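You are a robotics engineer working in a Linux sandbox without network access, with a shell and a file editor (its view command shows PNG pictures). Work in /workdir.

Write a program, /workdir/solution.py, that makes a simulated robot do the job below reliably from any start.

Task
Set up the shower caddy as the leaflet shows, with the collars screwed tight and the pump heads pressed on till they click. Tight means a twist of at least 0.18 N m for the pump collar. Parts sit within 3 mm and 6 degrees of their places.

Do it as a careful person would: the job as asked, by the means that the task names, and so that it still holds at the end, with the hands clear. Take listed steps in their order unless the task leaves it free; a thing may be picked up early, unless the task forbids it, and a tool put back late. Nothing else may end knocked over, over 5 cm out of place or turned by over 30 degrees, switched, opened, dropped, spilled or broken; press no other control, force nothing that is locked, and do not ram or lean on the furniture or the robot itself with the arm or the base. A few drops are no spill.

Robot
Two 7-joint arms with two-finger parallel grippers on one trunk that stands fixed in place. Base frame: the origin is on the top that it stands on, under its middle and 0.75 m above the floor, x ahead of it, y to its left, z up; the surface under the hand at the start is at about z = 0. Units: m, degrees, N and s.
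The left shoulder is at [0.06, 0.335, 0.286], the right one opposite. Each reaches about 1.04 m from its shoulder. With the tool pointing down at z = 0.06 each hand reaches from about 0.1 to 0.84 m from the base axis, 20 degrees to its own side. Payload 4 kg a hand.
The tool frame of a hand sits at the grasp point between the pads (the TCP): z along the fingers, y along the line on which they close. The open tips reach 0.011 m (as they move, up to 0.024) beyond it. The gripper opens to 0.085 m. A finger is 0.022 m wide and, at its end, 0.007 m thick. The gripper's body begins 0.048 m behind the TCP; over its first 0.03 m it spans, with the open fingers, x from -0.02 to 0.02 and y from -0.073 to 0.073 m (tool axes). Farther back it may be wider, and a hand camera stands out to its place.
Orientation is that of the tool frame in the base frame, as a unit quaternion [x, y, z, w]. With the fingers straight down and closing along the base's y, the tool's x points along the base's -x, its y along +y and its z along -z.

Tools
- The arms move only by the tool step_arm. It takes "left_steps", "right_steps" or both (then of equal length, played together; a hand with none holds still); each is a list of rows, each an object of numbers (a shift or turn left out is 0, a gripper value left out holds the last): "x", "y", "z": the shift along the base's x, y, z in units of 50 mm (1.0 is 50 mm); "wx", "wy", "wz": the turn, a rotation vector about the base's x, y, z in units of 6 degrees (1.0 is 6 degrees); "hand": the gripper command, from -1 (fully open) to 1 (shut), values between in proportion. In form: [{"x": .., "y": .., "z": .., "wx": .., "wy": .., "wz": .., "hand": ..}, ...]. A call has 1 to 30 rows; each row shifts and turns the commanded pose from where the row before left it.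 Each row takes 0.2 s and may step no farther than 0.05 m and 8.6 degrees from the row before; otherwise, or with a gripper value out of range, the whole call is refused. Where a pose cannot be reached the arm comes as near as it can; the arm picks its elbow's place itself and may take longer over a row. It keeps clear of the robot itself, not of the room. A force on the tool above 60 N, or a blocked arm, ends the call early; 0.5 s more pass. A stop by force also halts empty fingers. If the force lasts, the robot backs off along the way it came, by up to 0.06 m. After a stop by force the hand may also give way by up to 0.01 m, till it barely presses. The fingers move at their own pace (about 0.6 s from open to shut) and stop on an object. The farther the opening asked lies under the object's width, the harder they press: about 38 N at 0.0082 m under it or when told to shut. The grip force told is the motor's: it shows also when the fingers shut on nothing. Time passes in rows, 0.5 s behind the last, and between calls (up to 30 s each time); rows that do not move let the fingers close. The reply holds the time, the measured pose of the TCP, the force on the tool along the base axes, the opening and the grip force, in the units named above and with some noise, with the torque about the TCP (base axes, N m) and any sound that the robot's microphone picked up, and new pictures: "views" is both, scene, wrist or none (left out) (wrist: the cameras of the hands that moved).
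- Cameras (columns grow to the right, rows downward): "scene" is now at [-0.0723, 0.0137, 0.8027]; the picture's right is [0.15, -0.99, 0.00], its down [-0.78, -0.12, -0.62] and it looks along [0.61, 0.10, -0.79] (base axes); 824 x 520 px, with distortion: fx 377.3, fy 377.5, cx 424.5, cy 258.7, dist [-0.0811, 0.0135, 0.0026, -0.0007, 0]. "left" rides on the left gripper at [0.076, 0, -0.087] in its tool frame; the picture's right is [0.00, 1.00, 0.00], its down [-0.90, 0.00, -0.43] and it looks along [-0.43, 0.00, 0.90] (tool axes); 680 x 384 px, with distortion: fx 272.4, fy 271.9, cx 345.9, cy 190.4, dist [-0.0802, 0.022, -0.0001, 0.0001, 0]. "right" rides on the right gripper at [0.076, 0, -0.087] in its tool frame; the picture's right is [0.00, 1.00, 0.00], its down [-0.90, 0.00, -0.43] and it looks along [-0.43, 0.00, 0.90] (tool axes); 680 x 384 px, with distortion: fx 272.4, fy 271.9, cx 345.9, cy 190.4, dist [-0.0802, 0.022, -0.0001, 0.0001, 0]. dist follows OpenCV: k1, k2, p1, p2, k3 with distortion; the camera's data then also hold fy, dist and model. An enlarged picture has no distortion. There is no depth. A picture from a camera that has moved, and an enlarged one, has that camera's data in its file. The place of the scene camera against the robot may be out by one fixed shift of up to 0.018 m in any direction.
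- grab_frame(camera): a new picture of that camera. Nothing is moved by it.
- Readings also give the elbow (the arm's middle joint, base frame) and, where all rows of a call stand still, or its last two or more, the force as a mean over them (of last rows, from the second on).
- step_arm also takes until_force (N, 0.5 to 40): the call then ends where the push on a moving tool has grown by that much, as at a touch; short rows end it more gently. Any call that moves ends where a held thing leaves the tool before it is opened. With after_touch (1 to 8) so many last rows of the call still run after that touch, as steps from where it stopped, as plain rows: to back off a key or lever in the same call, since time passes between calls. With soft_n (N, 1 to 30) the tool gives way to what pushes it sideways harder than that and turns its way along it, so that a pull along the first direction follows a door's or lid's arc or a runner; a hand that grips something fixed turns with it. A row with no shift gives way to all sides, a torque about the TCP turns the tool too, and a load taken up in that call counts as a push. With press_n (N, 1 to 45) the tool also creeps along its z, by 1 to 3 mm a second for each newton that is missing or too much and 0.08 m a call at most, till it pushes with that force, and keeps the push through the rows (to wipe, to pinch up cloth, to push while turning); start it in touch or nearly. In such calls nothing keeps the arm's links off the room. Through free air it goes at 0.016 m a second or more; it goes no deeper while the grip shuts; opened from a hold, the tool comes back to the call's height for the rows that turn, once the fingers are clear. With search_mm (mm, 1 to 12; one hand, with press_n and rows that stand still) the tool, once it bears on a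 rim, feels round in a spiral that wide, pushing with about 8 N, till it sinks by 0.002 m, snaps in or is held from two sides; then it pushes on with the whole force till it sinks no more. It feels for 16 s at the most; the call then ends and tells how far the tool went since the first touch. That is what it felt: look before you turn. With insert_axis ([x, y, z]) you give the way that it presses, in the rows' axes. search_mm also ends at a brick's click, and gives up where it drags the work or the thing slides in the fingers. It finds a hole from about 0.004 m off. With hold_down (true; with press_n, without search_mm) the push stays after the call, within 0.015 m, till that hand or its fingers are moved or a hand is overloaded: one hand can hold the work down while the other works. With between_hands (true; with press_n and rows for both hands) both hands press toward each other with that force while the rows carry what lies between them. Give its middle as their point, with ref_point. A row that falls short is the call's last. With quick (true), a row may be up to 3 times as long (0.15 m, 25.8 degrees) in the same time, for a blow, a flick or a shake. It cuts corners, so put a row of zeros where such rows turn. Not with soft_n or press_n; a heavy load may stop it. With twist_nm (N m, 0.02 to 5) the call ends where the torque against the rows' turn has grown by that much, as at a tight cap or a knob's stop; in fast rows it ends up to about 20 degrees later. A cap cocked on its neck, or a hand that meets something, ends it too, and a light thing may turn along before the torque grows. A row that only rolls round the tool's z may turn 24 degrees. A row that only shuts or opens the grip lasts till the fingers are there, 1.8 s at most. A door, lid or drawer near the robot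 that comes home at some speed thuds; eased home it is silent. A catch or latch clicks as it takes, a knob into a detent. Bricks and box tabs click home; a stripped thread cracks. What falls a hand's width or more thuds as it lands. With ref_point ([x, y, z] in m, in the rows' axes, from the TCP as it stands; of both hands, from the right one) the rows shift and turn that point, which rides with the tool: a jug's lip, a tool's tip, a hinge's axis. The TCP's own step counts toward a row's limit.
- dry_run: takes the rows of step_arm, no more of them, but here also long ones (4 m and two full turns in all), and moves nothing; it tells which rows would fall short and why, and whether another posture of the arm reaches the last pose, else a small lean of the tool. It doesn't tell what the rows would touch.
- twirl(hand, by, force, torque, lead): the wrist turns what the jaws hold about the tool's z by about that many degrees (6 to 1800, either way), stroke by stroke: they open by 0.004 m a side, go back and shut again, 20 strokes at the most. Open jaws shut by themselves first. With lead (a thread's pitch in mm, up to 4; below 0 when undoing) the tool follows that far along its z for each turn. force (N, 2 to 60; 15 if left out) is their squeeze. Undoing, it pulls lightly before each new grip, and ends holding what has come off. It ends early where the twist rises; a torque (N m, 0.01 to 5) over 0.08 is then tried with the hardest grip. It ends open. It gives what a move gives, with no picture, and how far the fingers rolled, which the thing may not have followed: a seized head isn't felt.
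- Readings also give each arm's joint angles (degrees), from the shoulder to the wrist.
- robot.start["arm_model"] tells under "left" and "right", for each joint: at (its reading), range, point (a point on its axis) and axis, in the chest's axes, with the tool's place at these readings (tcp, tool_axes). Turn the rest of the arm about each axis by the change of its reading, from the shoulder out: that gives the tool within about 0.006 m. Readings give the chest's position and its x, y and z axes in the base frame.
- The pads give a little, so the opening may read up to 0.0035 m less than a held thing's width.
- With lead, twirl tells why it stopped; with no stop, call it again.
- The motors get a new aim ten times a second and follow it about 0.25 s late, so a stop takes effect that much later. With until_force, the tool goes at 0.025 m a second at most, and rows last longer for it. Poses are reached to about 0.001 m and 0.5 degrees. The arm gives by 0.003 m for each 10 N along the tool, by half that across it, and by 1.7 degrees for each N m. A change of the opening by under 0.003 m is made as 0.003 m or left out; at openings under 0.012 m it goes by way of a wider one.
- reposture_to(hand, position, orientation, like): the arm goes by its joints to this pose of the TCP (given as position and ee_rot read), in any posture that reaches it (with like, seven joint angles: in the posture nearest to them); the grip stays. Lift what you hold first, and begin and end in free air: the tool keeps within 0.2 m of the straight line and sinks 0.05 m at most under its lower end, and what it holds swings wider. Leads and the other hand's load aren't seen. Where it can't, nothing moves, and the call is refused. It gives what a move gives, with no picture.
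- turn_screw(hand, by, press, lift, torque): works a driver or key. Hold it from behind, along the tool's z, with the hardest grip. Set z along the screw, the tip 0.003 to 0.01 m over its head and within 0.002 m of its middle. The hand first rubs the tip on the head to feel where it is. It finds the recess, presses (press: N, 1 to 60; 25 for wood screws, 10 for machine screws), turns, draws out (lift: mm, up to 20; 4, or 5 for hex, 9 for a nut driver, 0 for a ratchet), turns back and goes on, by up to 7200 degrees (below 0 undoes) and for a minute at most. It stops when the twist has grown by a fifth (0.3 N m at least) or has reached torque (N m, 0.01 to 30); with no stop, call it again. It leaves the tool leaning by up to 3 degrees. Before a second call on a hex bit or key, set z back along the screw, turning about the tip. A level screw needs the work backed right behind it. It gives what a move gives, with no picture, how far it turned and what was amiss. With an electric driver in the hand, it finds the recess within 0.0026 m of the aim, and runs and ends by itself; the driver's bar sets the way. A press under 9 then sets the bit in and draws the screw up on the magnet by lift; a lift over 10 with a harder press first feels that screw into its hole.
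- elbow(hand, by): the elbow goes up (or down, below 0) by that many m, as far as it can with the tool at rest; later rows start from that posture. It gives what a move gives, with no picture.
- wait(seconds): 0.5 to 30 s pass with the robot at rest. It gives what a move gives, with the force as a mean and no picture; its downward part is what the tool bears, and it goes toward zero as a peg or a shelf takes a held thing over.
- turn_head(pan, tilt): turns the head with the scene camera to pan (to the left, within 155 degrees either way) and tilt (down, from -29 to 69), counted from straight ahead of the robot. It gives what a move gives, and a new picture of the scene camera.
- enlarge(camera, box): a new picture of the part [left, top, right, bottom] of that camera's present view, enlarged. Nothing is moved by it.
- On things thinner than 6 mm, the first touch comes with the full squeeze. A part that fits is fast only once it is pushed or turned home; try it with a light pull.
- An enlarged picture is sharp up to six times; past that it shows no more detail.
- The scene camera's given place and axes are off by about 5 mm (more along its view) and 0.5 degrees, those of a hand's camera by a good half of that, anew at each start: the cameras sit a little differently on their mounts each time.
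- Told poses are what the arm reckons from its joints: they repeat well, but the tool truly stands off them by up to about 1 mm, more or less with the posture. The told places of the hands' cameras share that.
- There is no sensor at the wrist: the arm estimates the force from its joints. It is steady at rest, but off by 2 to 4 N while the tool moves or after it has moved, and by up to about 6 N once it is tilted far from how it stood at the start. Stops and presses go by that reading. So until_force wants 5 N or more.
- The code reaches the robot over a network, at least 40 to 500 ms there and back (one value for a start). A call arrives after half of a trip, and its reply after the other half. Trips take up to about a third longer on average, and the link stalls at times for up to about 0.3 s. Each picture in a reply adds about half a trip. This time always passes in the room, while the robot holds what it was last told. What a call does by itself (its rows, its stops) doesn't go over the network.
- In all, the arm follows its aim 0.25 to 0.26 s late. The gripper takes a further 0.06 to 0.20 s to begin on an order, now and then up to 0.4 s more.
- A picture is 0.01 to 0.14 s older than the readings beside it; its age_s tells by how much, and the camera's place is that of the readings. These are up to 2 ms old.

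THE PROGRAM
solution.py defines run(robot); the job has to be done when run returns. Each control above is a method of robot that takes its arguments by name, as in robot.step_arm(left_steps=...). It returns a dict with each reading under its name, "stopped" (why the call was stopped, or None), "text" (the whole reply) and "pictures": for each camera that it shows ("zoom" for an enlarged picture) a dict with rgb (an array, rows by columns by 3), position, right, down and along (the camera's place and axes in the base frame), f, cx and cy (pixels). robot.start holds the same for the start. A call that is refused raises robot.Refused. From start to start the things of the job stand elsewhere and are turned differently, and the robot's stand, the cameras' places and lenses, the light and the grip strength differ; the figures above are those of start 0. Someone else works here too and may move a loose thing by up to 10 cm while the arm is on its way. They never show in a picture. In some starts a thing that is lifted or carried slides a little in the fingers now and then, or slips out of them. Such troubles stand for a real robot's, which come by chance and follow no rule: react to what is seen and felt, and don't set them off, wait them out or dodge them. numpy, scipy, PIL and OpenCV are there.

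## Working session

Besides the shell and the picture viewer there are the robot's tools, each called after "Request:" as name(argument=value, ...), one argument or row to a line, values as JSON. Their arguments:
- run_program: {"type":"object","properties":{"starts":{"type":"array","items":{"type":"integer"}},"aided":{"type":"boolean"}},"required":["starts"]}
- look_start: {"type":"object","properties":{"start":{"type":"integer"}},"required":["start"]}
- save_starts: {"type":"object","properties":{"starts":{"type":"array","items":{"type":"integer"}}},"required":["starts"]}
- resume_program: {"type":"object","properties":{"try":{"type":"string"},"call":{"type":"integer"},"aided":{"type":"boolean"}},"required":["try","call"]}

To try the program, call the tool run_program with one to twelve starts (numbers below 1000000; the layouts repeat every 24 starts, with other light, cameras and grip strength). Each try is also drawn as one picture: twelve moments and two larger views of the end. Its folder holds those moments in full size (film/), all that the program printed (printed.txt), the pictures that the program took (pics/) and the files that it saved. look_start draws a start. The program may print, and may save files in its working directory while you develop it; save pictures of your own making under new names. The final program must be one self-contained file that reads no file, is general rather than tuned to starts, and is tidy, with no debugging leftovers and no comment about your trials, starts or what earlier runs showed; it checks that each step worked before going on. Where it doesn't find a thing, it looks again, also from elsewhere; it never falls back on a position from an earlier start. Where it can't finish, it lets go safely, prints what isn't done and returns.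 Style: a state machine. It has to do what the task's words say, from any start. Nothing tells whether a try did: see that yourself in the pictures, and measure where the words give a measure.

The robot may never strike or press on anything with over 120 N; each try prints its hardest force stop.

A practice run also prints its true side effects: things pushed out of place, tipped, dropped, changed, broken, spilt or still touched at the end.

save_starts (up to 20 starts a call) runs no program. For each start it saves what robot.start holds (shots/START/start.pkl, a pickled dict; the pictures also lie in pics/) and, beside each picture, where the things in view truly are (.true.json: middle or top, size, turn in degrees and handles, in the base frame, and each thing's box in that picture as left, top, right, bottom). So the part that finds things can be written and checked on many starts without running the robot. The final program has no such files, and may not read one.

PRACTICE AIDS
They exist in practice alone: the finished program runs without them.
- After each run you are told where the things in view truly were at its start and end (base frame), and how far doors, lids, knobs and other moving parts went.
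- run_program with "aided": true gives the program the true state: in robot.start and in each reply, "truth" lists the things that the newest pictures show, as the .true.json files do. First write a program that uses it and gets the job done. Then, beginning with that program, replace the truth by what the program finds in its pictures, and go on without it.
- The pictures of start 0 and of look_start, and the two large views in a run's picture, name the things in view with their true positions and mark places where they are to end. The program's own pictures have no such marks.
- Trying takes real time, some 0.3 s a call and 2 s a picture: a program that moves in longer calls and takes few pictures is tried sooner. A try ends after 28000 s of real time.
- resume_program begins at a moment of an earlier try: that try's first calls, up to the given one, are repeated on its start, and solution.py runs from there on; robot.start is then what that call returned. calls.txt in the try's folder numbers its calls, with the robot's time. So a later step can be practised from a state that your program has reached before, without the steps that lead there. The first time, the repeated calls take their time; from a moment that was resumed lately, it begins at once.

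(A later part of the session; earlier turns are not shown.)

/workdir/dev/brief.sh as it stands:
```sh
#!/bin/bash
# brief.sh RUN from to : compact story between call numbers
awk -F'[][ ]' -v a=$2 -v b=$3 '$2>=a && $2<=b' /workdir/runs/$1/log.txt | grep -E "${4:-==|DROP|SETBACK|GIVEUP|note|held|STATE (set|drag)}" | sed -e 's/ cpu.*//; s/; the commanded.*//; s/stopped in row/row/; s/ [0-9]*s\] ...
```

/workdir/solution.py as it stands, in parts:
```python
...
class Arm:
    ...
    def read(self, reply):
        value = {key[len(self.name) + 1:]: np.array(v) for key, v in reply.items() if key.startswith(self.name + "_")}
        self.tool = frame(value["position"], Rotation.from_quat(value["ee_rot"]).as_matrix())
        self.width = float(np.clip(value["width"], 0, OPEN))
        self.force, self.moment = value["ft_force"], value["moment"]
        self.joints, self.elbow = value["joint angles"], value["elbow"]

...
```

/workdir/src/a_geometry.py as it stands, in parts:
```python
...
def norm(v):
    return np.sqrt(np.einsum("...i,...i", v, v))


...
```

```bash
cd /workdir && grep -n "CLICK =\|HEAD_TOP =\|THREAD" src/h_job.py | head -3; F="look\|sight caddy\|STATE"; dev/brief.sh 024_start51 318 336 . 190 | grep -v "$F"; echo; dev/brief.sh 024_start51 385 398 . 190 | grep -v "$F"; echo;  dev/brief.sh 024_start51 450 466 . 190 | grep -v "$F"; echo; dev/brief.sh 024_start53 291 307 . 190 | grep -v "$F"
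```

```text
6:THREAD = 9.2 * MM  # how far a collar sinks as it is screwed on
7:CLICK = 4.5 * MM  # how far a pump head sinks as it clicks on
65:    collars = [Step(kinds["collar"], bottle.seat @ at(z=97.5), 0.048, 0.004, bottle, THREAD, State.TIGHTEN)
[318] step_arm left {} stops so far: 1,the hardest at 60 N F [-0.2,0.8,-0.3] w 0.0235
[319] step_arm left {} stops so far: 1,the hardest at 60 N F [0.2,0.9,0.1] w 0.0235
[321] held head #[320,321] firm p0.76 loose p0.76 [-0.5,0.3,0.3] [-0.4,-0.2,-0.1] firm (0.74:1.4/0.69:0.4) TRUE[0.4,0.1,0.1] t0 y-13.0
[321] sight orange bottle #[320] d[0.2,0.1,0.2] r[-0.0,-0.0,0.6] p0.82 (0.82:0.6) c0.58 TRUE[-0.1,0.0,0.1] t0 y78.0
[322] step_arm left {'until_force': 6} stops so far: 1,the hardest at 60 N F [0.1,1.4,0.7] w 0.0235
[322] feel met=False tool [520.5,-90.9,185.9] y-103.8 t179.7 part [520.2,-90.9,157.8] y-103.8 t0.2 F[0.1,1.4,0.7]
[323] step_arm left {'until_force': 6} stops so far: 1,the hardest at 60 N|row 4 (left hand): FORCE F [-0.3,0.6,1.3] w 0.0235
[323] feel met=True tool [520.9,-91.3,180.9] y-103.2 t179.6 part [520.7,-91.3,152.8] y-103.3 t0.2 F[-0.3,0.6,1.3]
[324] step_arm left {'press_n': 17} stops so far: 1,the hardest at 60 N F [-2.1,1.1,14.8] w 0.0235
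[324] push (17,1.6) {} tool [520.8,-92.9,178.4] y-103.2 t179.3 part [520.8,-93.1,150.3] y-103.3 t0.6 F[-2.1,1.1,14.8]
[325] step_arm left {'press_n': 2} stops so far: 1,the hardest at 60 N F [-1.0,-0.5,2.7] w 0.0235
[325] push (2,1.8) {} tool [520.7,-91.7,178.9] y-103.4 t179.8 part [520.6,-91.7,150.7] y-103.4 t0.2 F[-1.0,-0.5,2.7]
[326] step_arm left {} stops so far: 1,the hardest at 60 N F [-1.0,0.2,-1.2] w 0.04
[326] grip 0.04 w=0.04
[327] step_arm left {} stops so far: 1,the hardest at 60 N F [0.7,0.7,-0.3] w 0.04
[329] sight head #[328,329] d[-0.4,-0.3,2.0] r[-4.6,2.0,-5.8] p0.27 (0.19:1.6/0.39:0.8) c-0.42 UNFIT
[330] step_arm left {} stops so far: 1,the hardest at 60 N F [-0.6,0.5,-1.6] w 0.04
[331] step_arm right {} stops so far: 1,the hardest at 60 N F [0.7,1.6,-0.1] w 0.0853
[333] step_arm right {} stops so far: 1,the hardest at 60 N F [0.5,2.3,-0.7] w 0.0853
[335] note head [528.2,-117.5,11.6] y176.8 t1.7 p0.06 c0.18 s0.20
[336] SETBACK head in check : it does not sit in its place

[386] held head #[385,386] firm p0.81 loose p0.82 [0.1,0.4,0.4] [0.2,-0.5,0.5] firm (0.82:1.3/0.75:1.2) TRUE[-0.6,1.2,0.7] t0 y-14.0
[386] sight orange bottle #[385] d[0.2,0.1,0.1] r[-0.0,-0.0,0.5] p0.83 (0.83:0.3) c0.64 TRUE[-0.9,0.2,0.2] t0 y77.0
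[387] step_arm right {'until_force': 6} stops so far: 1,the hardest at 60 N F [0.4,0.9,0.8] w 0.0235
[387] feel met=False tool [527.8,-83.3,194.2] y52.5 t175.2 part [521.1,-91.4,157.7] y-103.6 t0.4 F[0.4,0.9,0.8]
[388] step_arm right {'until_force': 6} stops so far: 1,the hardest at 60 N|row 4 (right hand): FORCE F [1.4,1.2,2.0] w 0.0235
[388] feel met=True tool [527.8,-82.4,188.6] y52.5 t175.6 part [521.4,-90.4,152.1] y-103.5 t0.2 F[1.4,1.2,2.0]
[389] step_arm right {'press_n': 17} stops so far: 1,the hardest at 60 N F [0.7,1.0,16.8] w 0.0235
[389] push (17,1.6) {} tool [528.9,-81.1,186.5] y52.4 t175.9 part [522.7,-89.1,149.9] y-103.7 t0.5 F[0.7,1.0,16.8]
[390] step_arm right {'press_n': 2} stops so far: 1,the hardest at 60 N F [1.5,2.1,1.4] w 0.0235
[390] push (2,1.8) {} tool [527.9,-82.3,186.9] y52.4 t175.6 part [521.5,-90.3,150.4] y-103.7 t0.2 F[1.5,2.1,1.4]
[391] step_arm right {} stops so far: 1,the hardest at 60 N F [1.6,2.4,0.4] w 0.0405
[391] grip 0.04 w=0.0405
[392] step_arm right {} stops so far: 1,the hardest at 60 N F [0.8,0.5,-1.5] w 0.0405
[394] sight head #[393,394] d[-0.4,-2.2,-0.1] r[3.3,3.4,23.6] p0.26 (0.22:1.5/0.27:1.6) c0.01 UNFIT TRUE[-4.9,-1.5,-14.0] t83 y-10.0
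[395] step_arm right {} stops so far: 1,the hardest at 60 N F [-1.3,2.1,0.1] w 0.0853
[397] step_arm right {} stops so far: 1,the hardest at 60 N F [0.1,3.0,1.1] w 0.0853

[451] held head #[450,451] firm p0.78 loose p0.79 [0.0,0.1,-0.3] [0.1,-0.1,-0.1] firm (0.71:0.9/0.78:0.8) TRUE[-0.8,1.2,1.2] t1 y-14.0
[451] sight orange bottle #[450] d[-0.2,0.1,0.0] r[-0.0,-0.0,0.3] p0.80 (0.80:0.1) c0.55 TRUE[-0.6,0.4,0.3] t0 y77.0
[452] step_arm right {'until_force': 6} stops so far: 1,the hardest at 60 N F [1.0,1.4,1.3] w 0.0235
[452] feel met=False tool [523.4,-104.9,188.5] y98.0 t155.1 part [521.5,-91.6,157.8] y-103.6 t0.2 F[1.0,1.4,1.3]
[453] step_arm right {'until_force': 6} stops so far: 1,the hardest at 60 N|row 4 (right hand): FORCE F [0.7,-0.1,-1.2] w 0.0235
[453] feel met=True tool [522.1,-104.2,183.1] y98.0 t154.6 part [520.2,-90.7,152.5] y-103.6 t0.2 F[0.7,-0.1,-1.2]
[454] step_arm right {'press_n': 17} stops so far: 1,the hardest at 60 N F [-1.0,-1.5,16.5] w 0.0235
[454] push (17,1.6) {} tool [523.7,-104.4,180.2] y98.2 t154.1 part [522.0,-90.6,149.8] y-103.6 t0.9 F[-1.0,-1.5,16.5]
[455] step_arm right {'press_n': 2} stops so far: 1,the hardest at 60 N F [1.3,0.3,2.7] w 0.0235
[455] push (2,1.8) {} tool [522.7,-104.6,180.5] y98.0 t154.5 part [520.8,-91.0,150.0] y-103.6 t0.4 F[1.3,0.3,2.7]
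[456] step_arm right {} stops so far: 1,the hardest at 60 N F [1.2,0.9,0.2] w 0.04
[456] grip 0.04 w=0.04
[457] step_arm right {} stops so far: 1,the hardest at 60 N F [1.7,1.8,-1.3] w 0.04
[459] sight head #[458,459] d[0.3,0.1,0.6] r[-0.8,0.4,0.2] p0.79 (0.76:1.2/0.75:1.0) c0.09 TRUE[-0.6,0.7,0.5] t1 y-14.0
[460] step_arm right {} stops so far: 1,the hardest at 60 N F [1.8,0.7,0.5] w 0.0024
[461] step_arm right {'until_force': 6} stops so far: 1,the hardest at 60 N|row 9 (right hand): FORCE F [1.2,-0.2,1.3] w 0.0024
[461] feel met=True tool [521.0,-91.7,194.2] y46.4 t179.6 part F[1.2,-0.2,1.3]
[462] step_arm right {'press_n': 30} heard: snap|stops so far: 1,the hardest at 60 N F [-4.9,-1.9,28.9] w 0.0
[462] push (30,2) {} tool [522.5,-90.7,188.5] y46.4 t179.4 part F[-4.9,-1.9,28.9]
[463] step_arm right {'press_n': 2} stops so far: 1,the hardest at 60 N F [1.5,2.0,1.5] w 0.0
[463] push (2,1.8) {} tool [521.5,-91.6,188.4] y46.4 t179.7 part F[1.5,2.0,1.5]
[464] step_arm right {} stops so far: 1,the hardest at 60 N|row 4 (right hand): the held thing left the tool
[465] step_arm right {} stops so far: 1,the hardest at 60 N F [0.9,1.5,0.3] w 0.04

[292] held head #[291,292] firm p0.71 loose p0.73 [0.3,0.2,-0.9] [-0.1,-0.0,0.3] firm (0.69:1.4/0.69:0.9) TRUE[0.0,0.2,0.8] t0 y-40.0
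[292] sight purple bottle #[291] d[0.1,0.3,0.0] r[-0.0,-0.0,0.2] p0.84 (0.84:0.6) c0.67 TRUE[0.8,0.2,0.3] t0 y51.0
[293] feel met=False tool [545.6,30.9,187.2] y-129.2 t179.8 part [545.1,30.6,158.5] y-129.1 t0.2 F[1.3,-0.9,1.6]
[294] step_arm left {'until_force': 6} row 5 (left hand): FORCE F [0.4,-1.7,1.8] w 0.0235
[294] feel met=True tool [546.4,31.3,181.1] y-129.1 t179.8 part [545.9,31.0,152.4] y-129.0 t0.2 F[0.4,-1.7,1.8]
[295] push (17,1.6) {} tool [546.8,30.6,180.9] y-129.2 t179.7 part [546.5,30.4,152.2] y-129.1 t0.3 F[-1.4,-0.1,15.7]
[296] push (2,1.8) {} tool [546.2,31.3,180.8] y-129.2 t179.7 part [545.8,31.2,152.1] y-129.1 t0.3 F[1.0,-1.6,2.4]
[297] grip 0.04 w=0.0401
[300] sight head #[299,300] d[1.9,1.8,-0.9] r[-0.0,0.3,23.4] p0.20 (0.23:1.5/0.15:1.3) c-0.78 UNFIT
[306] note head [546.4,12.6,107.3] y145.2 t39.3 p0.30 c-0.18 s0.15
[307] SETBACK head in check : it does not sit in its place
```

```bash
cd /workdir && cat > dev/p21.py <<'E'
import numpy as np
def run(robot):
    H='HAND'
    def st(rows,**k):
        r=robot.step_arm(**{H+'_steps':rows},**k)
        print(k.get('press_n',''),'t%.1f'%r['t'],np.round(np.array(r[H+'_position'])*1000,1),r[H+'_ft_force'],r[H+'_width'],r[H+'_grip_force'],[l for l in r['text'].split('\n') if l.startswith('heard')],(r['stopped'] or '')[:50]); return r
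    def tr(n=1):
        out=''
        for i in range(n):
            r=robot.enlarge(camera=H,box=[200,100,500,384])
            c=[t for t in r['truth'] if t['name']=='pump head']
            out+=' | t%.1f '%r.get('t',0)+(f"{np.round(np.array(c[0]['centre'])*1000).astype(int).tolist()} t{c[0].get('tilt')} y{c[0].get('yaw')}" if c else 'none')
        print('   ',out)
    def push(f,s): return st([{} for _ in range(round(s/0.2))],press_n=f,insert_axis=[0,0,-1])
    BODY
E
python3 - <<'E'
s=open('/workdir/dev/p21.py').read()
open('/workdir/solution.py','w').write(s.replace('HAND','left').replace('BODY','''tr(); push(17,1.6); tr(); push(2,1.8); tr(); st([{'hand':0.06}]); tr(3)
    for i in range(4): st([{}]); tr(1)'''))
E
```

```text
(no output)
```

Request:
resume_program(
  try="024_start51",
  call=323,
  aided=true,
)

```text
start 51: the program ran to its end; ended at 864 s after 17 calls; force stops 1, the hardest at 60 N; side effects: none; picture: runs/025_start51/film.png
truly, at the start (base frame, m): shower caddy middle [0.495, -0.1, 0.015], turned -14.0 degrees; refill bottle middle [0.407, -0.378, 0.068], turned 92.0 degrees; pump tube middle [0.405, 0.195, 0.084], turned 90.0 degrees; name plate middle [0.48, -0.301, 0.021], turned 92.0 degrees; refill bottle middle [0.406, -0.264, 0.068], turned 131.0 degrees; pump tube middle [0.405, 0.27, 0.084], turned 90.0 degrees; name plate middle [0.484, -0.451, 0.021], turned 92.0 degrees; refill bottle middle [0.375, -0.478, 0.068], turned 27.0 degrees; pump tube middle [0.405, 0.345, 0.084], turned 90.0 degrees; name plate middle [0.482, -0.376, 0.021], turned 92.0 degrees; drip dish middle [0.606, -0.494, 0.021], turned 110.0 degrees; soap grid middle [0.602, -0.371, 0.02], turned -175.0 degrees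; olive soap middle [0.632, -0.28, 0.023], turned 86.0 degrees; hand brush middle [0.347, 0.266, 0.044], turned -131.0 degrees; pump collar middle [0.615, 0.162, 0.019], turned -147.0 degrees; pump head middle [0.54, 0.195, 0.032], turned 90.0 degrees
truly, at the end (base frame, m): shower caddy middle [0.495, -0.1, 0.015], turned -14.0 degrees; refill bottle middle [0.375, -0.056, 0.064], turned 166.0 degrees; pump tube middle [0.374, -0.056, 0.086], turned 77.0 degrees; name plate middle [0.48, -0.301, 0.021], turned 92.0 degrees; refill bottle middle [0.447, -0.074, 0.064], turned 77.0 degrees; pump tube middle [0.447, -0.074, 0.086], turned 61.0 degrees; name plate middle [0.484, -0.451, 0.021], turned 92.0 degrees; refill bottle middle [0.52, -0.091, 0.064], turned 77.0 degrees; pump tube middle [0.521, -0.091, 0.086], turned 48.0 degrees; name plate middle [0.482, -0.376, 0.021], turned 92.0 degrees; drip dish middle [0.606, -0.494, 0.021], turned 110.0 degrees; soap grid middle [0.602, -0.371, 0.02], turned -175.0 degrees; olive soap middle [0.632, -0.28, 0.023], turned 86.0 degrees; hand brush middle [0.347, 0.266, 0.044], turned -131.0 degrees; pump collar middle [0.375, -0.056, 0.115], turned 169.0 degrees; pump head middle [0.432, -0.189, 0.009], turned -112.0 degrees
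     | t0.0 [518, -102, 163] t0 y-13.0
17 t855.1 [520.7 -92.8 180. ] [-2.0, 1.5, 16.0] 0.0235 45.6 [] 
     | t0.0 [519, -103, 161] t7 y-13.0
2 t857.7 [520.5 -91.4 179. ] [-0.1, 0.3, 2.7] 0.0235 45.7 [] 
     | t0.0 [518, -101, 160] t7 y-13.0
 t859.2 [520.6 -91.3 178.7] [0.0, 0.8, -0.1] 0.04 0.1 ['heard: thud, thud'] 
     | t0.0 [428, -198, 12] t155 y-100.0 | t0.0 [433, -189, 11] t176 y-110.0 | t0.0 [432, -189, 9] t180 y-112.0
 t860.6 [520.6 -91.3 179. ] [0.0, 0.8, 0.0] 0.04 0.1 [] 
     | t0.0 [432, -189, 9] t180 y-112.0
 t861.7 [520.6 -91.3 179. ] [0.0, 0.8, -0.1] 0.04 0.0 [] 
     | t0.0 [432, -189, 9] t180 y-112.0
 t862.7 [520.6 -91.3 179. ] [0.1, 0.7, -0.1] 0.04 0.1 [] 
     | t0.0 [432, -189, 9] t180 y-112.0
 t863.8 [520.6 -91.3 179. ] [0.0, 0.7, -0.1] 0.04 0.1 [] 
     | t0.0 [432, -189, 9] t180 y-112.0
```

```bash
cd /workdir && cat > scratch/mk.py <<'E'
import sys
s=open('/workdir/dev/p21.py').read()
open('/workdir/solution.py','w').write(s.replace('HAND',sys.argv[1]).replace('BODY',sys.argv[2]))
E
python3 scratch/mk.py left "push(17,1.6); tr(); push(25,1.6); tr(); push(35,1.6); tr(); push(45,1.6); tr(); push(2,1.8); tr(); st([{'hand':0.06}]); tr(2)"
```

```text
(no output)
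```

Request:
resume_program(
  try="024_start51",
  call=323,
  aided=true,
)

```text
start 51: the program ran to its end; ended at 867 s after 13 calls; force stops 0; side effects: none; picture: runs/026_start51/film.png
truly, at the start (base frame, m): shower caddy middle [0.495, -0.1, 0.015], turned -14.0 degrees; refill bottle middle [0.407, -0.378, 0.068], turned 92.0 degrees; pump tube middle [0.405, 0.195, 0.084], turned 90.0 degrees; name plate middle [0.48, -0.301, 0.021], turned 92.0 degrees; refill bottle middle [0.406, -0.264, 0.068], turned 131.0 degrees; pump tube middle [0.405, 0.27, 0.084], turned 90.0 degrees; name plate middle [0.484, -0.451, 0.021], turned 92.0 degrees; refill bottle middle [0.375, -0.478, 0.068], turned 27.0 degrees; pump tube middle [0.405, 0.345, 0.084], turned 90.0 degrees; name plate middle [0.482, -0.376, 0.021], turned 92.0 degrees; drip dish middle [0.606, -0.494, 0.021], turned 110.0 degrees; soap grid middle [0.602, -0.371, 0.02], turned -175.0 degrees; olive soap middle [0.632, -0.28, 0.023], turned 86.0 degrees; hand brush middle [0.347, 0.266, 0.044], turned -131.0 degrees; pump collar middle [0.615, 0.162, 0.019], turned -147.0 degrees; pump head middle [0.54, 0.195, 0.032], turned 90.0 degrees
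truly, at the end (base frame, m): shower caddy middle [0.495, -0.1, 0.015], turned -14.0 degrees; refill bottle middle [0.375, -0.056, 0.064], turned 166.0 degrees; pump tube middle [0.374, -0.056, 0.086], turned 77.0 degrees; name plate middle [0.48, -0.301, 0.021], turned 92.0 degrees; refill bottle middle [0.447, -0.074, 0.064], turned 77.0 degrees; pump tube middle [0.447, -0.074, 0.086], turned 61.0 degrees; name plate middle [0.484, -0.451, 0.021], turned 92.0 degrees; refill bottle middle [0.52, -0.09, 0.064], turned 76.0 degrees; pump tube middle [0.521, -0.09, 0.086], turned 47.0 degrees; name plate middle [0.482, -0.376, 0.021], turned 92.0 degrees; drip dish middle [0.606, -0.494, 0.021], turned 110.0 degrees; soap grid middle [0.602, -0.371, 0.02], turned -175.0 degrees; olive soap middle [0.632, -0.28, 0.023], turned 86.0 degrees; hand brush middle [0.347, 0.266, 0.044], turned -131.0 degrees; pump collar middle [0.375, -0.056, 0.115], turned 169.0 degrees; pump head middle [0.519, -0.102, 0.156], turned -10.0 degrees
17 t854.9 [520.9 -92.9 178.5] [-2.1, 1.1, 14.8] 0.0235 46.1 [] 
     | t0.0 [519, -102, 159] t8 y-13.0
25 t857.4 [520.9 -94.6 175.9] [-5.2, 1.8, 24.5] 0.0235 45.8 [] 
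     | t0.0 [519, -103, 156] t17 y-13.0
35 t859.8 [522.1 -94.7 173.2] [-5.1, 2.6, 32.0] 0.0235 45.7 [] 
     | t0.0 [520, -103, 156] t17 y-12.0
45 t862.2 [520.8 -95.6 147. ] [-10.4, 5.5, 42.9] 0.0216 42.5 [] 
     | t0.0 [520, -103, 156] t16 y-9.0
2 t864.9 [520.2 -93.7 147.5] [-0.2, -2.5, 2.3] 0.0219 42.8 [] 
     | t0.0 [519, -101, 156] t16 y-9.0
 t866.3 [519.9 -90.9 144.2] [-0.6, 0.3, -0.4] 0.0405 0.0 [] 
     | t0.0 [519, -102, 156] t16 y-10.0 | t0.0 [519, -102, 156] t16 y-10.0
```

```bash
cd /workdir && cat > scratch/r5.py <<'E'
import re,glob,sys,numpy as np
rows=[]
for d in sorted(sum((glob.glob(f'/workdir/runs/{a}*') for a in sys.argv[1:]),[])):
    try: L=open(d+'/log.txt').read().split('\n')
    except: continue
    for i,l in enumerate(L):
        if 'push (17, 1.6)' in l:
            T=lambda s:np.array(eval(re.search(r'tool (\[.*?\])',s).group(1)))
            FF=lambda s:np.array(eval(re.search(r' F(\[.*?\])',s).group(1)))
            f=[x for x in L[i-3:i] if 'feel met' in x][-1]
            if 'met=False' in f: continue
            side=1 if 'left' in [x for x in L[i-4:i] if 'until_force' in x][-1] else -1
            e=[x for x in L[i+1:i+6] if 'push (2,' in x][0]; srch=any('search' in x for x in L[i+1:i+3])
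            yaw=np.radians(float(re.search(r'part \[.*?\] y(\S+)',f).group(1))); n=np.array([np.cos(yaw),np.sin(yaw),0]); t=np.array([-n[1],n[0],0])
            r=T(f)-(60,335*side,0); r[2]=0; R=np.linalg.norm(r); r/=R
            lean=180-float(re.search(r'tool \[.*?\] y\S+ t(\S+)',f).group(1))
            chk=[x for x in L[i:i+16] if 'sight head' in x]
            res=''
            if chk:
                m=re.search(r'd(\[.*?\]) r(\[.*?\])',chk[0]); res='FELL' if 'UNFIT' in chk[0] else 'z%.1f tilt%.0f'%(149+eval(m.group(1))[2],np.array(eval(m.group(2)))@t)
            dd=T(l)-T(f); de=T(e)-T(f); dF=FF(l)-FF(f)
            rows.append((r@n,f"{d[-11:].replace('_start',' ').strip('/')} rn{r@n:+.2f} rt{r@t:+.2f} R{R:.0f} ln{lean:.0f} dn{dd@n:+.1f} dt{dd@t:+.1f} dz{dd[2]:+.1f} Fn{dF@n:+.0f} Ft{dF@t:+.0f} ease n{de@n:+.1f} t{de@t:+.1f} {'S ' if srch else ''}{res}"))
for r in sorted(rows): print(r[1])
E
python3 scratch/r5.py 021 023 024
```

```text
024 53 rn-0.99 rt+0.12 R594 ln0 dn-1.8 dt-0.0 dz-2.6 Fn+0 Ft-0 ease n-0.6 t+0.3 z150.8 tilt-9
021 14 rn-0.98 rt-0.22 R553 ln8 dn-1.8 dt+0.0 dz-1.2 Fn+2 Ft-0 ease n-0.2 t+0.3 z150.0 tilt-0
021 14 rn-0.98 rt-0.22 R553 ln8 dn-1.1 dt-0.1 dz-1.4 Fn+3 Ft+1 ease n-0.2 t-0.0 z150.0 tilt-0
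023 38 rn-0.97 rt-0.22 R554 ln0 dn-0.4 dt+0.2 dz-0.5 Fn+1 Ft+1 ease n+1.3 t-0.3 z151.3 tilt-1
023 38 rn-0.94 rt-0.35 R575 ln0 dn-0.9 dt-0.2 dz-3.3 Fn+3 Ft+1 ease n+0.1 t-0.3 z149.4 tilt-0
021 14 rn-0.94 rt-0.35 R576 ln0 dn-1.2 dt+0.1 dz-2.3 Fn+4 Ft-0 ease n+0.3 t+0.0 z150.1 tilt-1
024 53 rn-0.93 rt+0.36 R624 ln21 dn-1.8 dt-0.0 dz-1.7 Fn+3 Ft-2 ease n-0.1 t+0.3 z150.3 tilt-1
021 14 rn-0.90 rt-0.44 R604 ln0 dn-1.3 dt-1.1 dz-2.0 Fn+3 Ft+1 ease n+0.4 t+0.1 z150.3 tilt-0
023 38 rn-0.89 rt-0.45 R607 ln0 dn+0.1 dt-0.3 dz-1.5 Fn+1 Ft+1 ease n+0.6 t+0.3 z149.0 tilt1
023 24 rn-0.88 rt+0.48 R540 ln1 dn-0.9 dt+0.1 dz-1.9 Fn+4 Ft-3 ease n-0.1 t-0.1 z149.4 tilt-0
023 24 rn-0.81 rt+0.58 R580 ln0 dn-0.9 dt+0.7 dz-2.4 Fn+3 Ft-2 ease n-0.3 t+0.5 z150.4 tilt-4
021 16 rn-0.80 rt+0.59 R543 ln0 dn+0.1 dt-0.1 dz-1.9 Fn+3 Ft-3 ease n+0.6 t-0.2 z148.9 tilt1
021 20 rn-0.77 rt+0.64 R506 ln15 dn-1.8 dt+1.5 dz-3.0 Fn-0 Ft-2 ease n+0.5 t+0.5 z150.9 tilt-6
021 16 rn-0.74 rt+0.68 R591 ln7 dn-1.2 dt+0.4 dz-0.8 Fn+0 Ft-1 ease n-0.1 t-0.3 z152.0 tilt2
024 50 rn-0.73 rt-0.68 R603 ln0 dn-0.5 dt-0.0 dz-0.5 Fn+3 Ft+2 ease n-0.1 t+0.3 z152.2 tilt-0
023 25 rn-0.72 rt-0.70 R531 ln0 dn-0.2 dt-1.0 dz-3.9 Fn+1 Ft+2 ease n+0.2 t+0.6 z147.9 tilt-2
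021 16 rn-0.69 rt+0.73 R648 ln12 dn-0.2 dt-0.1 dz-2.4 Fn+3 Ft-2 ease n+0.1 t-0.1 z149.5 tilt-1
024 50 rn-0.67 rt-0.74 R656 ln8 dn-0.5 dt-0.4 dz-0.2 Fn+1 Ft+2 ease n+0.4 t-0.1 z152.0 tilt-0
024 51 rn-0.67 rt+0.74 R532 ln4 dn-1.5 dt+0.8 dz-2.1 Fn+0 Ft-1 ease n-0.1 t+0.1 FELL
024 51 rn-0.66 rt+0.75 R525 ln25 dn-0.7 dt+0.3 dz-2.1 Fn-1 Ft-2 ease n+0.3 t-0.1 FELL
023 25 rn-0.65 rt-0.76 R585 ln0 dn-0.3 dt-0.2 dz-2.3 Fn+2 Ft+4 ease n+0.7 t+0.4 z148.4 tilt-0
024 51 rn-0.64 rt+0.76 R517 ln25 dn-0.2 dt+1.6 dz-2.9 Fn+2 Ft-1 ease n+0.2 t+0.7 z149.6 tilt-1
023 25 rn-0.59 rt-0.81 R644 ln0 dn-0.3 dt-0.9 dz-2.3 Fn+2 Ft+2 ease n-0.1 t+0.3 z148.9 tilt0
024 60 rn-0.51 rt-0.86 R582 ln0 dn-0.3 dt-0.2 dz-1.8 Fn+3 Ft+4 ease n+0.3 t-0.1 z149.2 tilt0
024 60 rn-0.47 rt-0.89 R649 ln0 dn+0.1 dt-0.5 dz-1.2 Fn+2 Ft+3 ease n+0.7 t+0.9 z149.9 tilt-0
024 53 rn-0.12 rt+0.99 R574 ln13 dn+0.1 dt+0.6 dz-0.1 Fn+0 Ft-3 ease n+0.1 t+0.2 z152.2 tilt0
024 53 rn-0.12 rt+0.99 R573 ln0 dn+0.3 dt+0.8 dz-0.2 Fn-0 Ft-2 ease n+0.1 t-0.2 FELL
024 53 rn-0.10 rt+0.99 R647 ln21 dn-0.1 dt+0.7 dz-1.5 Fn+2 Ft-3 ease n-0.3 t+0.0 FELL
021 11 rn+0.07 rt-1.00 R632 ln0 dn-0.1 dt-1.1 dz-2.0 Fn+0 Ft+3 ease n+0.0 t+0.4 z148.8 tilt-0
021 11 rn+0.07 rt-1.00 R557 ln7 dn-0.0 dt-0.1 dz-0.5 Fn-1 Ft+2 ease n-2.8 t+0.6 S z148.9 tilt1
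021 10 rn+0.29 rt-0.96 R653 ln0 dn+0.5 dt-0.5 dz-0.1 Fn-1 Ft+3 ease n+0.0 t+0.2 z152.1 tilt-0
023 24 rn+0.31 rt+0.95 R470 ln0 dn+0.2 dt+0.4 dz-0.1 Fn-2 Ft-2 ease n-1.8 t+2.3 S z151.0 tilt-0
021 10 rn+0.33 rt-0.94 R581 ln1 dn-0.3 dt-0.5 dz-1.9 Fn-0 Ft+3 ease n-0.6 t+0.0 z149.8 tilt-0
021 10 rn+0.37 rt-0.93 R512 ln0 dn+0.4 dt-0.2 dz-1.6 Fn-3 Ft+3 ease n-0.1 t+0.4 z149.0 tilt0
024 50 rn+0.39 rt-0.92 R599 ln1 dn+0.8 dt-1.1 dz-0.1 Fn-2 Ft+4 ease n-4.9 t+4.3 S z149.2 tilt2
021 20 rn+0.41 rt+0.91 R546 ln0 dn+0.4 dt+0.8 dz-0.5 Fn-1 Ft-2 ease n+0.2 t+0.7 z152.1 tilt2
021 20 rn+0.46 rt+0.89 R479 ln1 dn+0.2 dt+0.7 dz+0.1 Fn-2 Ft-4 ease n+0.5 t-4.7 S z148.1 tilt1
024 51 rn+0.49 rt+0.87 R628 ln0 dn+1.6 dt+0.3 dz-2.5 Fn-0 Ft-2 ease n+0.4 t-0.1 FELL
024 51 rn+0.54 rt+0.84 R563 ln0 dn+0.9 dt+0.5 dz-0.4 Fn-2 Ft-3 ease n-0.3 t-0.2 z152.2 tilt-0
024 52 rn+0.58 rt-0.82 R668 ln0 dn+0.4 dt-1.0 dz-1.8 Fn-2 Ft+0 ease n+0.2 t-0.0 z149.8 tilt-0
024 60 rn+0.59 rt-0.81 R581 ln1 dn+0.5 dt-0.5 dz+0.0 Fn-2 Ft+3 ease n+0.2 t-0.1 z151.8 tilt0
024 51 rn+0.61 rt+0.79 R502 ln0 dn+0.5 dt+0.2 dz-0.1 Fn-2 Ft-1 ease n+0.1 t-0.9 S z147.4 tilt0
024 52 rn+0.63 rt-0.77 R608 ln0 dn+0.0 dt-0.5 dz-3.4 Fn-1 Ft+1 ease n+0.1 t-0.2 z149.1 tilt3
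024 56 rn+0.68 rt-0.74 R673 ln9 dn-0.1 dt-1.1 dz-2.4 Fn-2 Ft+4 ease n-0.2 t-0.4 z150.5 tilt1
024 56 rn+0.68 rt-0.73 R673 ln5 dn+1.1 dt-1.1 dz-0.9 Fn-2 Ft+2 ease n-0.1 t-0.0 
024 56 rn+0.74 rt-0.67 R622 ln0 dn+0.6 dt+0.4 dz-1.0 Fn-3 Ft+1 ease n-0.5 t+0.4 z151.2 tilt0
024 56 rn+0.80 rt-0.60 R574 ln0 dn+1.1 dt-0.1 dz-0.1 Fn-3 Ft+3 ease n-1.8 t+6.5 S z148.9 tilt2
021 9 rn+0.87 rt-0.49 R682 ln0 dn+2.0 dt-0.1 dz-2.7 Fn-2 Ft+2 ease n+0.3 t+0.2 z150.0 tilt9
024 71 rn+0.91 rt-0.42 R519 ln4 dn+0.7 dt-0.0 dz-0.2 Fn-2 Ft+1 ease n-0.3 t+0.6 
024 71 rn+0.91 rt-0.42 R521 ln0 dn+1.1 dt-0.1 dz-0.4 Fn-2 Ft+2 ease n+0.1 t+0.6 
023 45 rn+0.91 rt-0.42 R530 ln1 dn+0.9 dt-0.2 dz-2.9 Fn-2 Ft+2 ease n-0.2 t+0.6 z149.4 tilt5
021 11 rn+0.91 rt-0.41 R571 ln0 dn+1.0 dt-0.0 dz-3.1 Fn-1 Ft+0 ease n-0.6 t+0.4 z150.0 tilt7
024 71 rn+0.91 rt-0.41 R520 ln4 dn+0.3 dt-0.3 dz-0.2 Fn-2 Ft+2 ease n-5.4 t-2.5 S z148.9 tilt-3
021 6 rn+0.91 rt-0.40 R529 ln0 dn+1.9 dt-0.3 dz-1.7 Fn-2 Ft+2 ease n+0.2 t+0.5 z150.5 tilt7
021 9 rn+0.92 rt-0.39 R649 ln7 dn+1.7 dt-0.1 dz-4.6 Fn-2 Ft+2 ease n-0.0 t+0.2 z150.9 tilt0
023 45 rn+0.96 rt-0.29 R503 ln0 dn+0.9 dt-0.0 dz-1.1 Fn-3 Ft+1 ease n-0.4 t+0.1 z149.8 tilt0
021 6 rn+0.96 rt-0.27 R505 ln0 dn+1.5 dt+0.2 dz+0.0 Fn-4 Ft+4 ease n+0.7 t+0.3 z151.9 tilt1
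023 45 rn+0.99 rt-0.15 R486 ln0 dn+1.6 dt-0.2 dz-1.3 Fn-4 Ft+0 ease n-0.4 t-0.2 z150.6 tilt1
021 6 rn+0.99 rt-0.12 R490 ln0 dn+1.0 dt+0.1 dz-3.1 Fn-2 Ft+0 ease n-0.9 t+0.1 z149.5 tilt7
024 52 rn+1.00 rt+0.10 R479 ln0 dn+1.2 dt-0.2 dz-5.5 Fn-3 Ft-0 ease n-0.0 t-0.2 z149.3 tilt0
```

```bash
cd /workdir && sed -i 's/def push(f,s): return st(\[{} for _ in range(round(s\/0.2))\],press_n=f,insert_axis=\[0,0,-1\])/def push(f,s,k=0.16,**o):\n        r=np.array(robot.start[H+"_position"])-(0.06,0.335 if H=="left" else -0.335,0); r[2]=0; a=-k*r\/np.linalg.norm(r)-(0,0,1)\n        return st([{} for _ in range(round(s\/0.2))],press_n=f,insert_axis=(a\/np.linalg.norm(a)).tolist(),**o)/' dev/p21.py && python3 scratch/mk.py left "push(17,1.6); tr(); push(25,1.6); tr(); push(32,1.6); tr();  push(2,1.8); tr(); st([{'hand':0.06}]); tr(2)" && tail -5 solution.py
```

```text
        print('   ',out)
    def push(f,s,k=0.16,**o):
        r=np.array(robot.start[H+"_position"])-(0.06,0.335 if H=="left" else -0.335,0); r[2]=0; a=-k*r/np.linalg.norm(r)-(0,0,1)
        return st([{} for _ in range(round(s/0.2))],press_n=f,insert_axis=(a/np.linalg.norm(a)).tolist(),**o)
    push(17,1.6); tr(); push(25,1.6); tr(); push(32,1.6); tr();  push(2,1.8); tr(); st([{'hand':0.06}]); tr(2)
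```

Request:
resume_program(
  try="024_start51",
  call=323,
  aided=true,
)

```text
start 51: the program ran to its end; ended at 864 s after 11 calls; force stops 0; side effects: none; picture: runs/027_start51/film.png
truly, at the start (base frame, m): shower caddy middle [0.495, -0.1, 0.015], turned -14.0 degrees; refill bottle middle [0.407, -0.378, 0.068], turned 92.0 degrees; pump tube middle [0.405, 0.195, 0.084], turned 90.0 degrees; name plate middle [0.48, -0.301, 0.021], turned 92.0 degrees; refill bottle middle [0.406, -0.264, 0.068], turned 131.0 degrees; pump tube middle [0.405, 0.27, 0.084], turned 90.0 degrees; name plate middle [0.484, -0.451, 0.021], turned 92.0 degrees; refill bottle middle [0.375, -0.478, 0.068], turned 27.0 degrees; pump tube middle [0.405, 0.345, 0.084], turned 90.0 degrees; name plate middle [0.482, -0.376, 0.021], turned 92.0 degrees; drip dish middle [0.606, -0.494, 0.021], turned 110.0 degrees; soap grid middle [0.602, -0.371, 0.02], turned -175.0 degrees; olive soap middle [0.632, -0.28, 0.023], turned 86.0 degrees; hand brush middle [0.347, 0.266, 0.044], turned -131.0 degrees; pump collar middle [0.615, 0.162, 0.019], turned -147.0 degrees; pump head middle [0.54, 0.195, 0.032], turned 90.0 degrees
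truly, at the end (base frame, m): shower caddy middle [0.495, -0.1, 0.015], turned -14.0 degrees; refill bottle middle [0.375, -0.056, 0.064], turned 166.0 degrees; pump tube middle [0.374, -0.056, 0.086], turned 77.0 degrees; name plate middle [0.48, -0.301, 0.021], turned 92.0 degrees; refill bottle middle [0.447, -0.074, 0.064], turned 77.0 degrees; pump tube middle [0.447, -0.074, 0.086], turned 61.0 degrees; name plate middle [0.484, -0.451, 0.021], turned 92.0 degrees; refill bottle middle [0.52, -0.091, 0.064], turned 77.0 degrees; pump tube middle [0.52, -0.091, 0.086], turned 48.0 degrees; name plate middle [0.482, -0.376, 0.021], turned 92.0 degrees; drip dish middle [0.606, -0.494, 0.021], turned 110.0 degrees; soap grid middle [0.602, -0.371, 0.02], turned -175.0 degrees; olive soap middle [0.632, -0.28, 0.023], turned 86.0 degrees; hand brush middle [0.347, 0.266, 0.044], turned -131.0 degrees; pump collar middle [0.375, -0.056, 0.115], turned 169.0 degrees; pump head middle [0.518, -0.101, 0.155], turned -13.0 degrees
17 t854.9 [520.6 -91.1 178.8] [-0.6, 3.0, 16.7] 0.0235 46.1 [] 
     | t0.0 [518, -102, 161] t0 y-13.0
25 t857.4 [520.5 -90.8 176.9] [-2.1, 3.8, 26.1] 0.0235 45.8 [] 
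     | t0.0 [519, -101, 159] t1 y-13.0
32 t859.8 [520.5 -90.5 172.2] [0.0, 2.8, 32.8] 0.0235 45.6 ['heard: snap'] 
     | t0.0 [519, -101, 155] t0 y-13.0
2 t862.4 [519.8 -90.3 172.4] [2.2, -0.2, 2.5] 0.0235 45.5 [] 
     | t0.0 [517, -101, 155] t1 y-13.0
 t863.9 [519.  -90.1 170.9] [1.6, 0.9, -0.3] 0.04 0.0 [] 
     | t0.0 [518, -101, 155] t2 y-13.0 | t0.0 [518, -101, 155] t2 y-13.0
```

```bash
cd /workdir && python3 scratch/mk.py left "push(17,1.2); push(25,1.2); push(32,1.2); push(38,1.0); push(44,0.6); push(2,1.8); st([{'hand':0.06}]); st([{'z':0.3}]*2,views='wrist'); tr()"
```

```text
(no output)
```

Request:
resume_program(
  try="024_start53",
  call=294,
  aided=true,
)

```text
start 53: the program ran to its end; ended at 881 s after 9 calls; force stops 0; side effects: none; picture: runs/028_start53/film.png
truly, at the start (base frame, m): shower caddy middle [0.577, -0.014, 0.015], turned -39.0 degrees; refill bottle middle [0.687, -0.305, 0.068], turned -172.0 degrees; pump tube middle [0.293, 0.084, 0.084], turned 134.0 degrees; name plate middle [0.689, -0.223, 0.021], turned 135.0 degrees; refill bottle middle [0.625, -0.236, 0.068], turned 132.0 degrees; pump tube middle [0.241, 0.138, 0.084], turned 134.0 degrees; name plate middle [0.795, -0.329, 0.021], turned 135.0 degrees; refill bottle middle [0.74, -0.427, 0.068], turned 6.0 degrees; pump tube middle [0.189, 0.192, 0.084], turned 134.0 degrees; name plate middle [0.742, -0.276, 0.021], turned 135.0 degrees; drip dish middle [0.859, -0.265, 0.023], turned 135.0 degrees; soap grid middle [0.803, -0.209, 0.02], turned 135.0 degrees; olive soap middle [0.75, -0.156, 0.023], turned 135.0 degrees; hand brush middle [0.327, 0.359, 0.054], turned -29.0 degrees; pump collar middle [0.342, 0.096,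 0.019], turned 134.0 degrees; pump head middle [0.391, 0.178, 0.032], turned 134.0 degrees
truly, at the end (base frame, m): shower caddy middle [0.577, -0.014, 0.015], turned -39.0 degrees; refill bottle middle [0.487, 0.079, 0.064], turned -129.0 degrees; pump tube middle [0.487, 0.079, 0.086], turned 127.0 degrees; name plate middle [0.689, -0.223, 0.021], turned 135.0 degrees; refill bottle middle [0.545, 0.031, 0.064], turned 51.0 degrees; pump tube middle [0.545, 0.031, 0.086], turned 97.0 degrees; name plate middle [0.795, -0.329, 0.021], turned 135.0 degrees; refill bottle middle [0.604, -0.016, 0.064], turned -38.0 degrees; pump tube middle [0.604, -0.017, 0.086], turned 72.0 degrees; name plate middle [0.742, -0.276, 0.021], turned 135.0 degrees; drip dish middle [0.859, -0.265, 0.023], turned 135.0 degrees; soap grid middle [0.803, -0.209, 0.02], turned 135.0 degrees; olive soap middle [0.75, -0.156, 0.023], turned 135.0 degrees; hand brush middle [0.327, 0.359, 0.054], turned -29.0 degrees; pump collar middle [0.604, -0.016, 0.115], turned 18.0 degrees; pump head middle [0.539, 0.023, 0.155], turned -40.0 degrees
17 t868.4 [546.1  31.  180.7] [-0.3, -0.1, 17.4] 0.0235 45.9 [] 
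25 t870.4 [545.9  31.3 177.8] [-0.9, -0.6, 23.8] 0.0235 46.1 [] 
32 t872.4 [546.5  30.5 172.3] [0.5, -0.9, 25.9] 0.0235 46.0 ['heard: snap'] 
38 t874.2 [546.2  30.5 168.2] [0.2, -0.9, 32.8] 0.0235 45.7 [] 
44 t875.6 [545.8  30.6 160.4] [0.8, -1.5, 34.3] 0.0231 45.3 [] 
2 t878.1 [543.2  32.6 160.6] [2.5, -2.9, 1.9] 0.0231 45.9 [] 
 t879.4 [542.8  33.3 158.7] [1.6, -1.4, 0.4] 0.0394 0.1 [] 
 t880.6 [543.2  33.3 188.9] [0.9, -0.4, -0.6] 0.0394 0.1 [] 
     | t0.0 [539, 23, 155] t4 y-40.0
```

```bash
cd /workdir; grep -hE "sight (teal bottle|purple bottle|orange bottle|dish|grid) #\[[0-9]+\] " runs/02[134]_*/log.txt | grep UNFIT | sed -E 's/d\[.*\] p/p/' | cut -c1-110 | head -20;  grep -hE "sight (teal bottle|purple bottle|orange bottle|dish|grid) #\[[0-9]+\] " runs/02[134]_*/log.txt | wc -l; sed -n 1,58p src/h_job.py
```

```text
[207 439s]   sight orange bottle #[201] p0.00 (0.00:0.0) c0.00 UNFIT TRUE[0.1, -0.1, 0.3] t0 y89.0
[210 442s]   sight orange bottle #[209] p0.00 (0.00:0.0) c0.00 UNFIT TRUE[0.1, -0.1, 0.3] t0 y89.0
[325 894s]   sight teal bottle #[319] p0.20 (0.20:0.5) c-0.44 UNFIT
[469 1151s]   sight teal bottle #[468] p0.26 (0.26:0.6) c-0.50 UNFIT
[698 1582s]   sight teal bottle #[697] p0.21 (0.21:0.6) c-0.54 UNFIT
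234


# -------------------------------------------------------------------- the job

POCKET_FLOOR = 8.0
THREAD = 9.2 * MM  # how far a collar sinks as it is screwed on
CLICK = 4.5 * MM  # how far a pump head sinks as it clicks on
TWIST = 0.33  # N m: well over what counts as tight
TRIES = 12  # setbacks that one step may have


class State(enum.Enum):
    SURVEY = enum.auto()  # find everything and correct the cameras
    CHOOSE = enum.auto()  # turn to the leaflet's next step
    FIND = enum.auto()  # make sure of a part for it
    PLAN = enum.auto()  # pick arm, grip and way
    DRAG = enum.auto()  # slide a part that no hand can take
    APPROACH = enum.auto()  # go to the part and see that it is there
    GRASP = enum.auto()
    CARRY = enum.auto()
    OFFER = enum.auto()  # hold the part out for the other hand
    ALIGN = enum.auto()  # measure the part in the fingers against its seat
    LOWER = enum.auto()
    RELEASE = enum.auto()
    CENTRE = enum.auto()  # see that a part which nothing guides lies in the middle of its place
    CHECK = enum.auto()  # see that the part sits
    TIGHTEN = enum.auto()  # a collar
    PRESS = enum.auto()  # a pump head, till it clicks
    TURN = enum.auto()  # a pump head, till its nozzle points to the slots
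    SET_DOWN = enum.auto()  # put a part on the table, to take it anew or to have it out of the way
    RECOVER = enum.auto()  # see what the hands still hold
    TAKE_STOCK = enum.auto()  # see what a mishap has moved, and where to
    INSPECT = enum.auto()  # look over the whole caddy
    FINISH = enum.auto()
    DONE = enum.auto()


@dataclass(eq=False)
class Step:
    """One line of the leaflet, for one part."""
    kind: Kind
    seat: np.ndarray  # in the caddy's frame
    entry: float  # from this far above the place where it is let go, the part goes straight down
    slack: float  # it has gone in once it is this near to that place
    guide: "Step" = None  # the earlier step whose part it has to meet
    drop: float = 0.0  # how far above its seat it is let go
    fastening: State = None  # what brings it down from there, if it does not fall by itself
    free: bool = False  # its seat has no rim
    part: Thing = None  # once one sits there
    fast: bool = False  # screwed tight or clicked on
    done: bool = False
    tries: int = 0

    @property
    def rest(self):
        """Where its part should be once it is let go, in the caddy's frame."""
        return raised(self.seat, self.drop if self.fastening and not self.fast else 0)
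```

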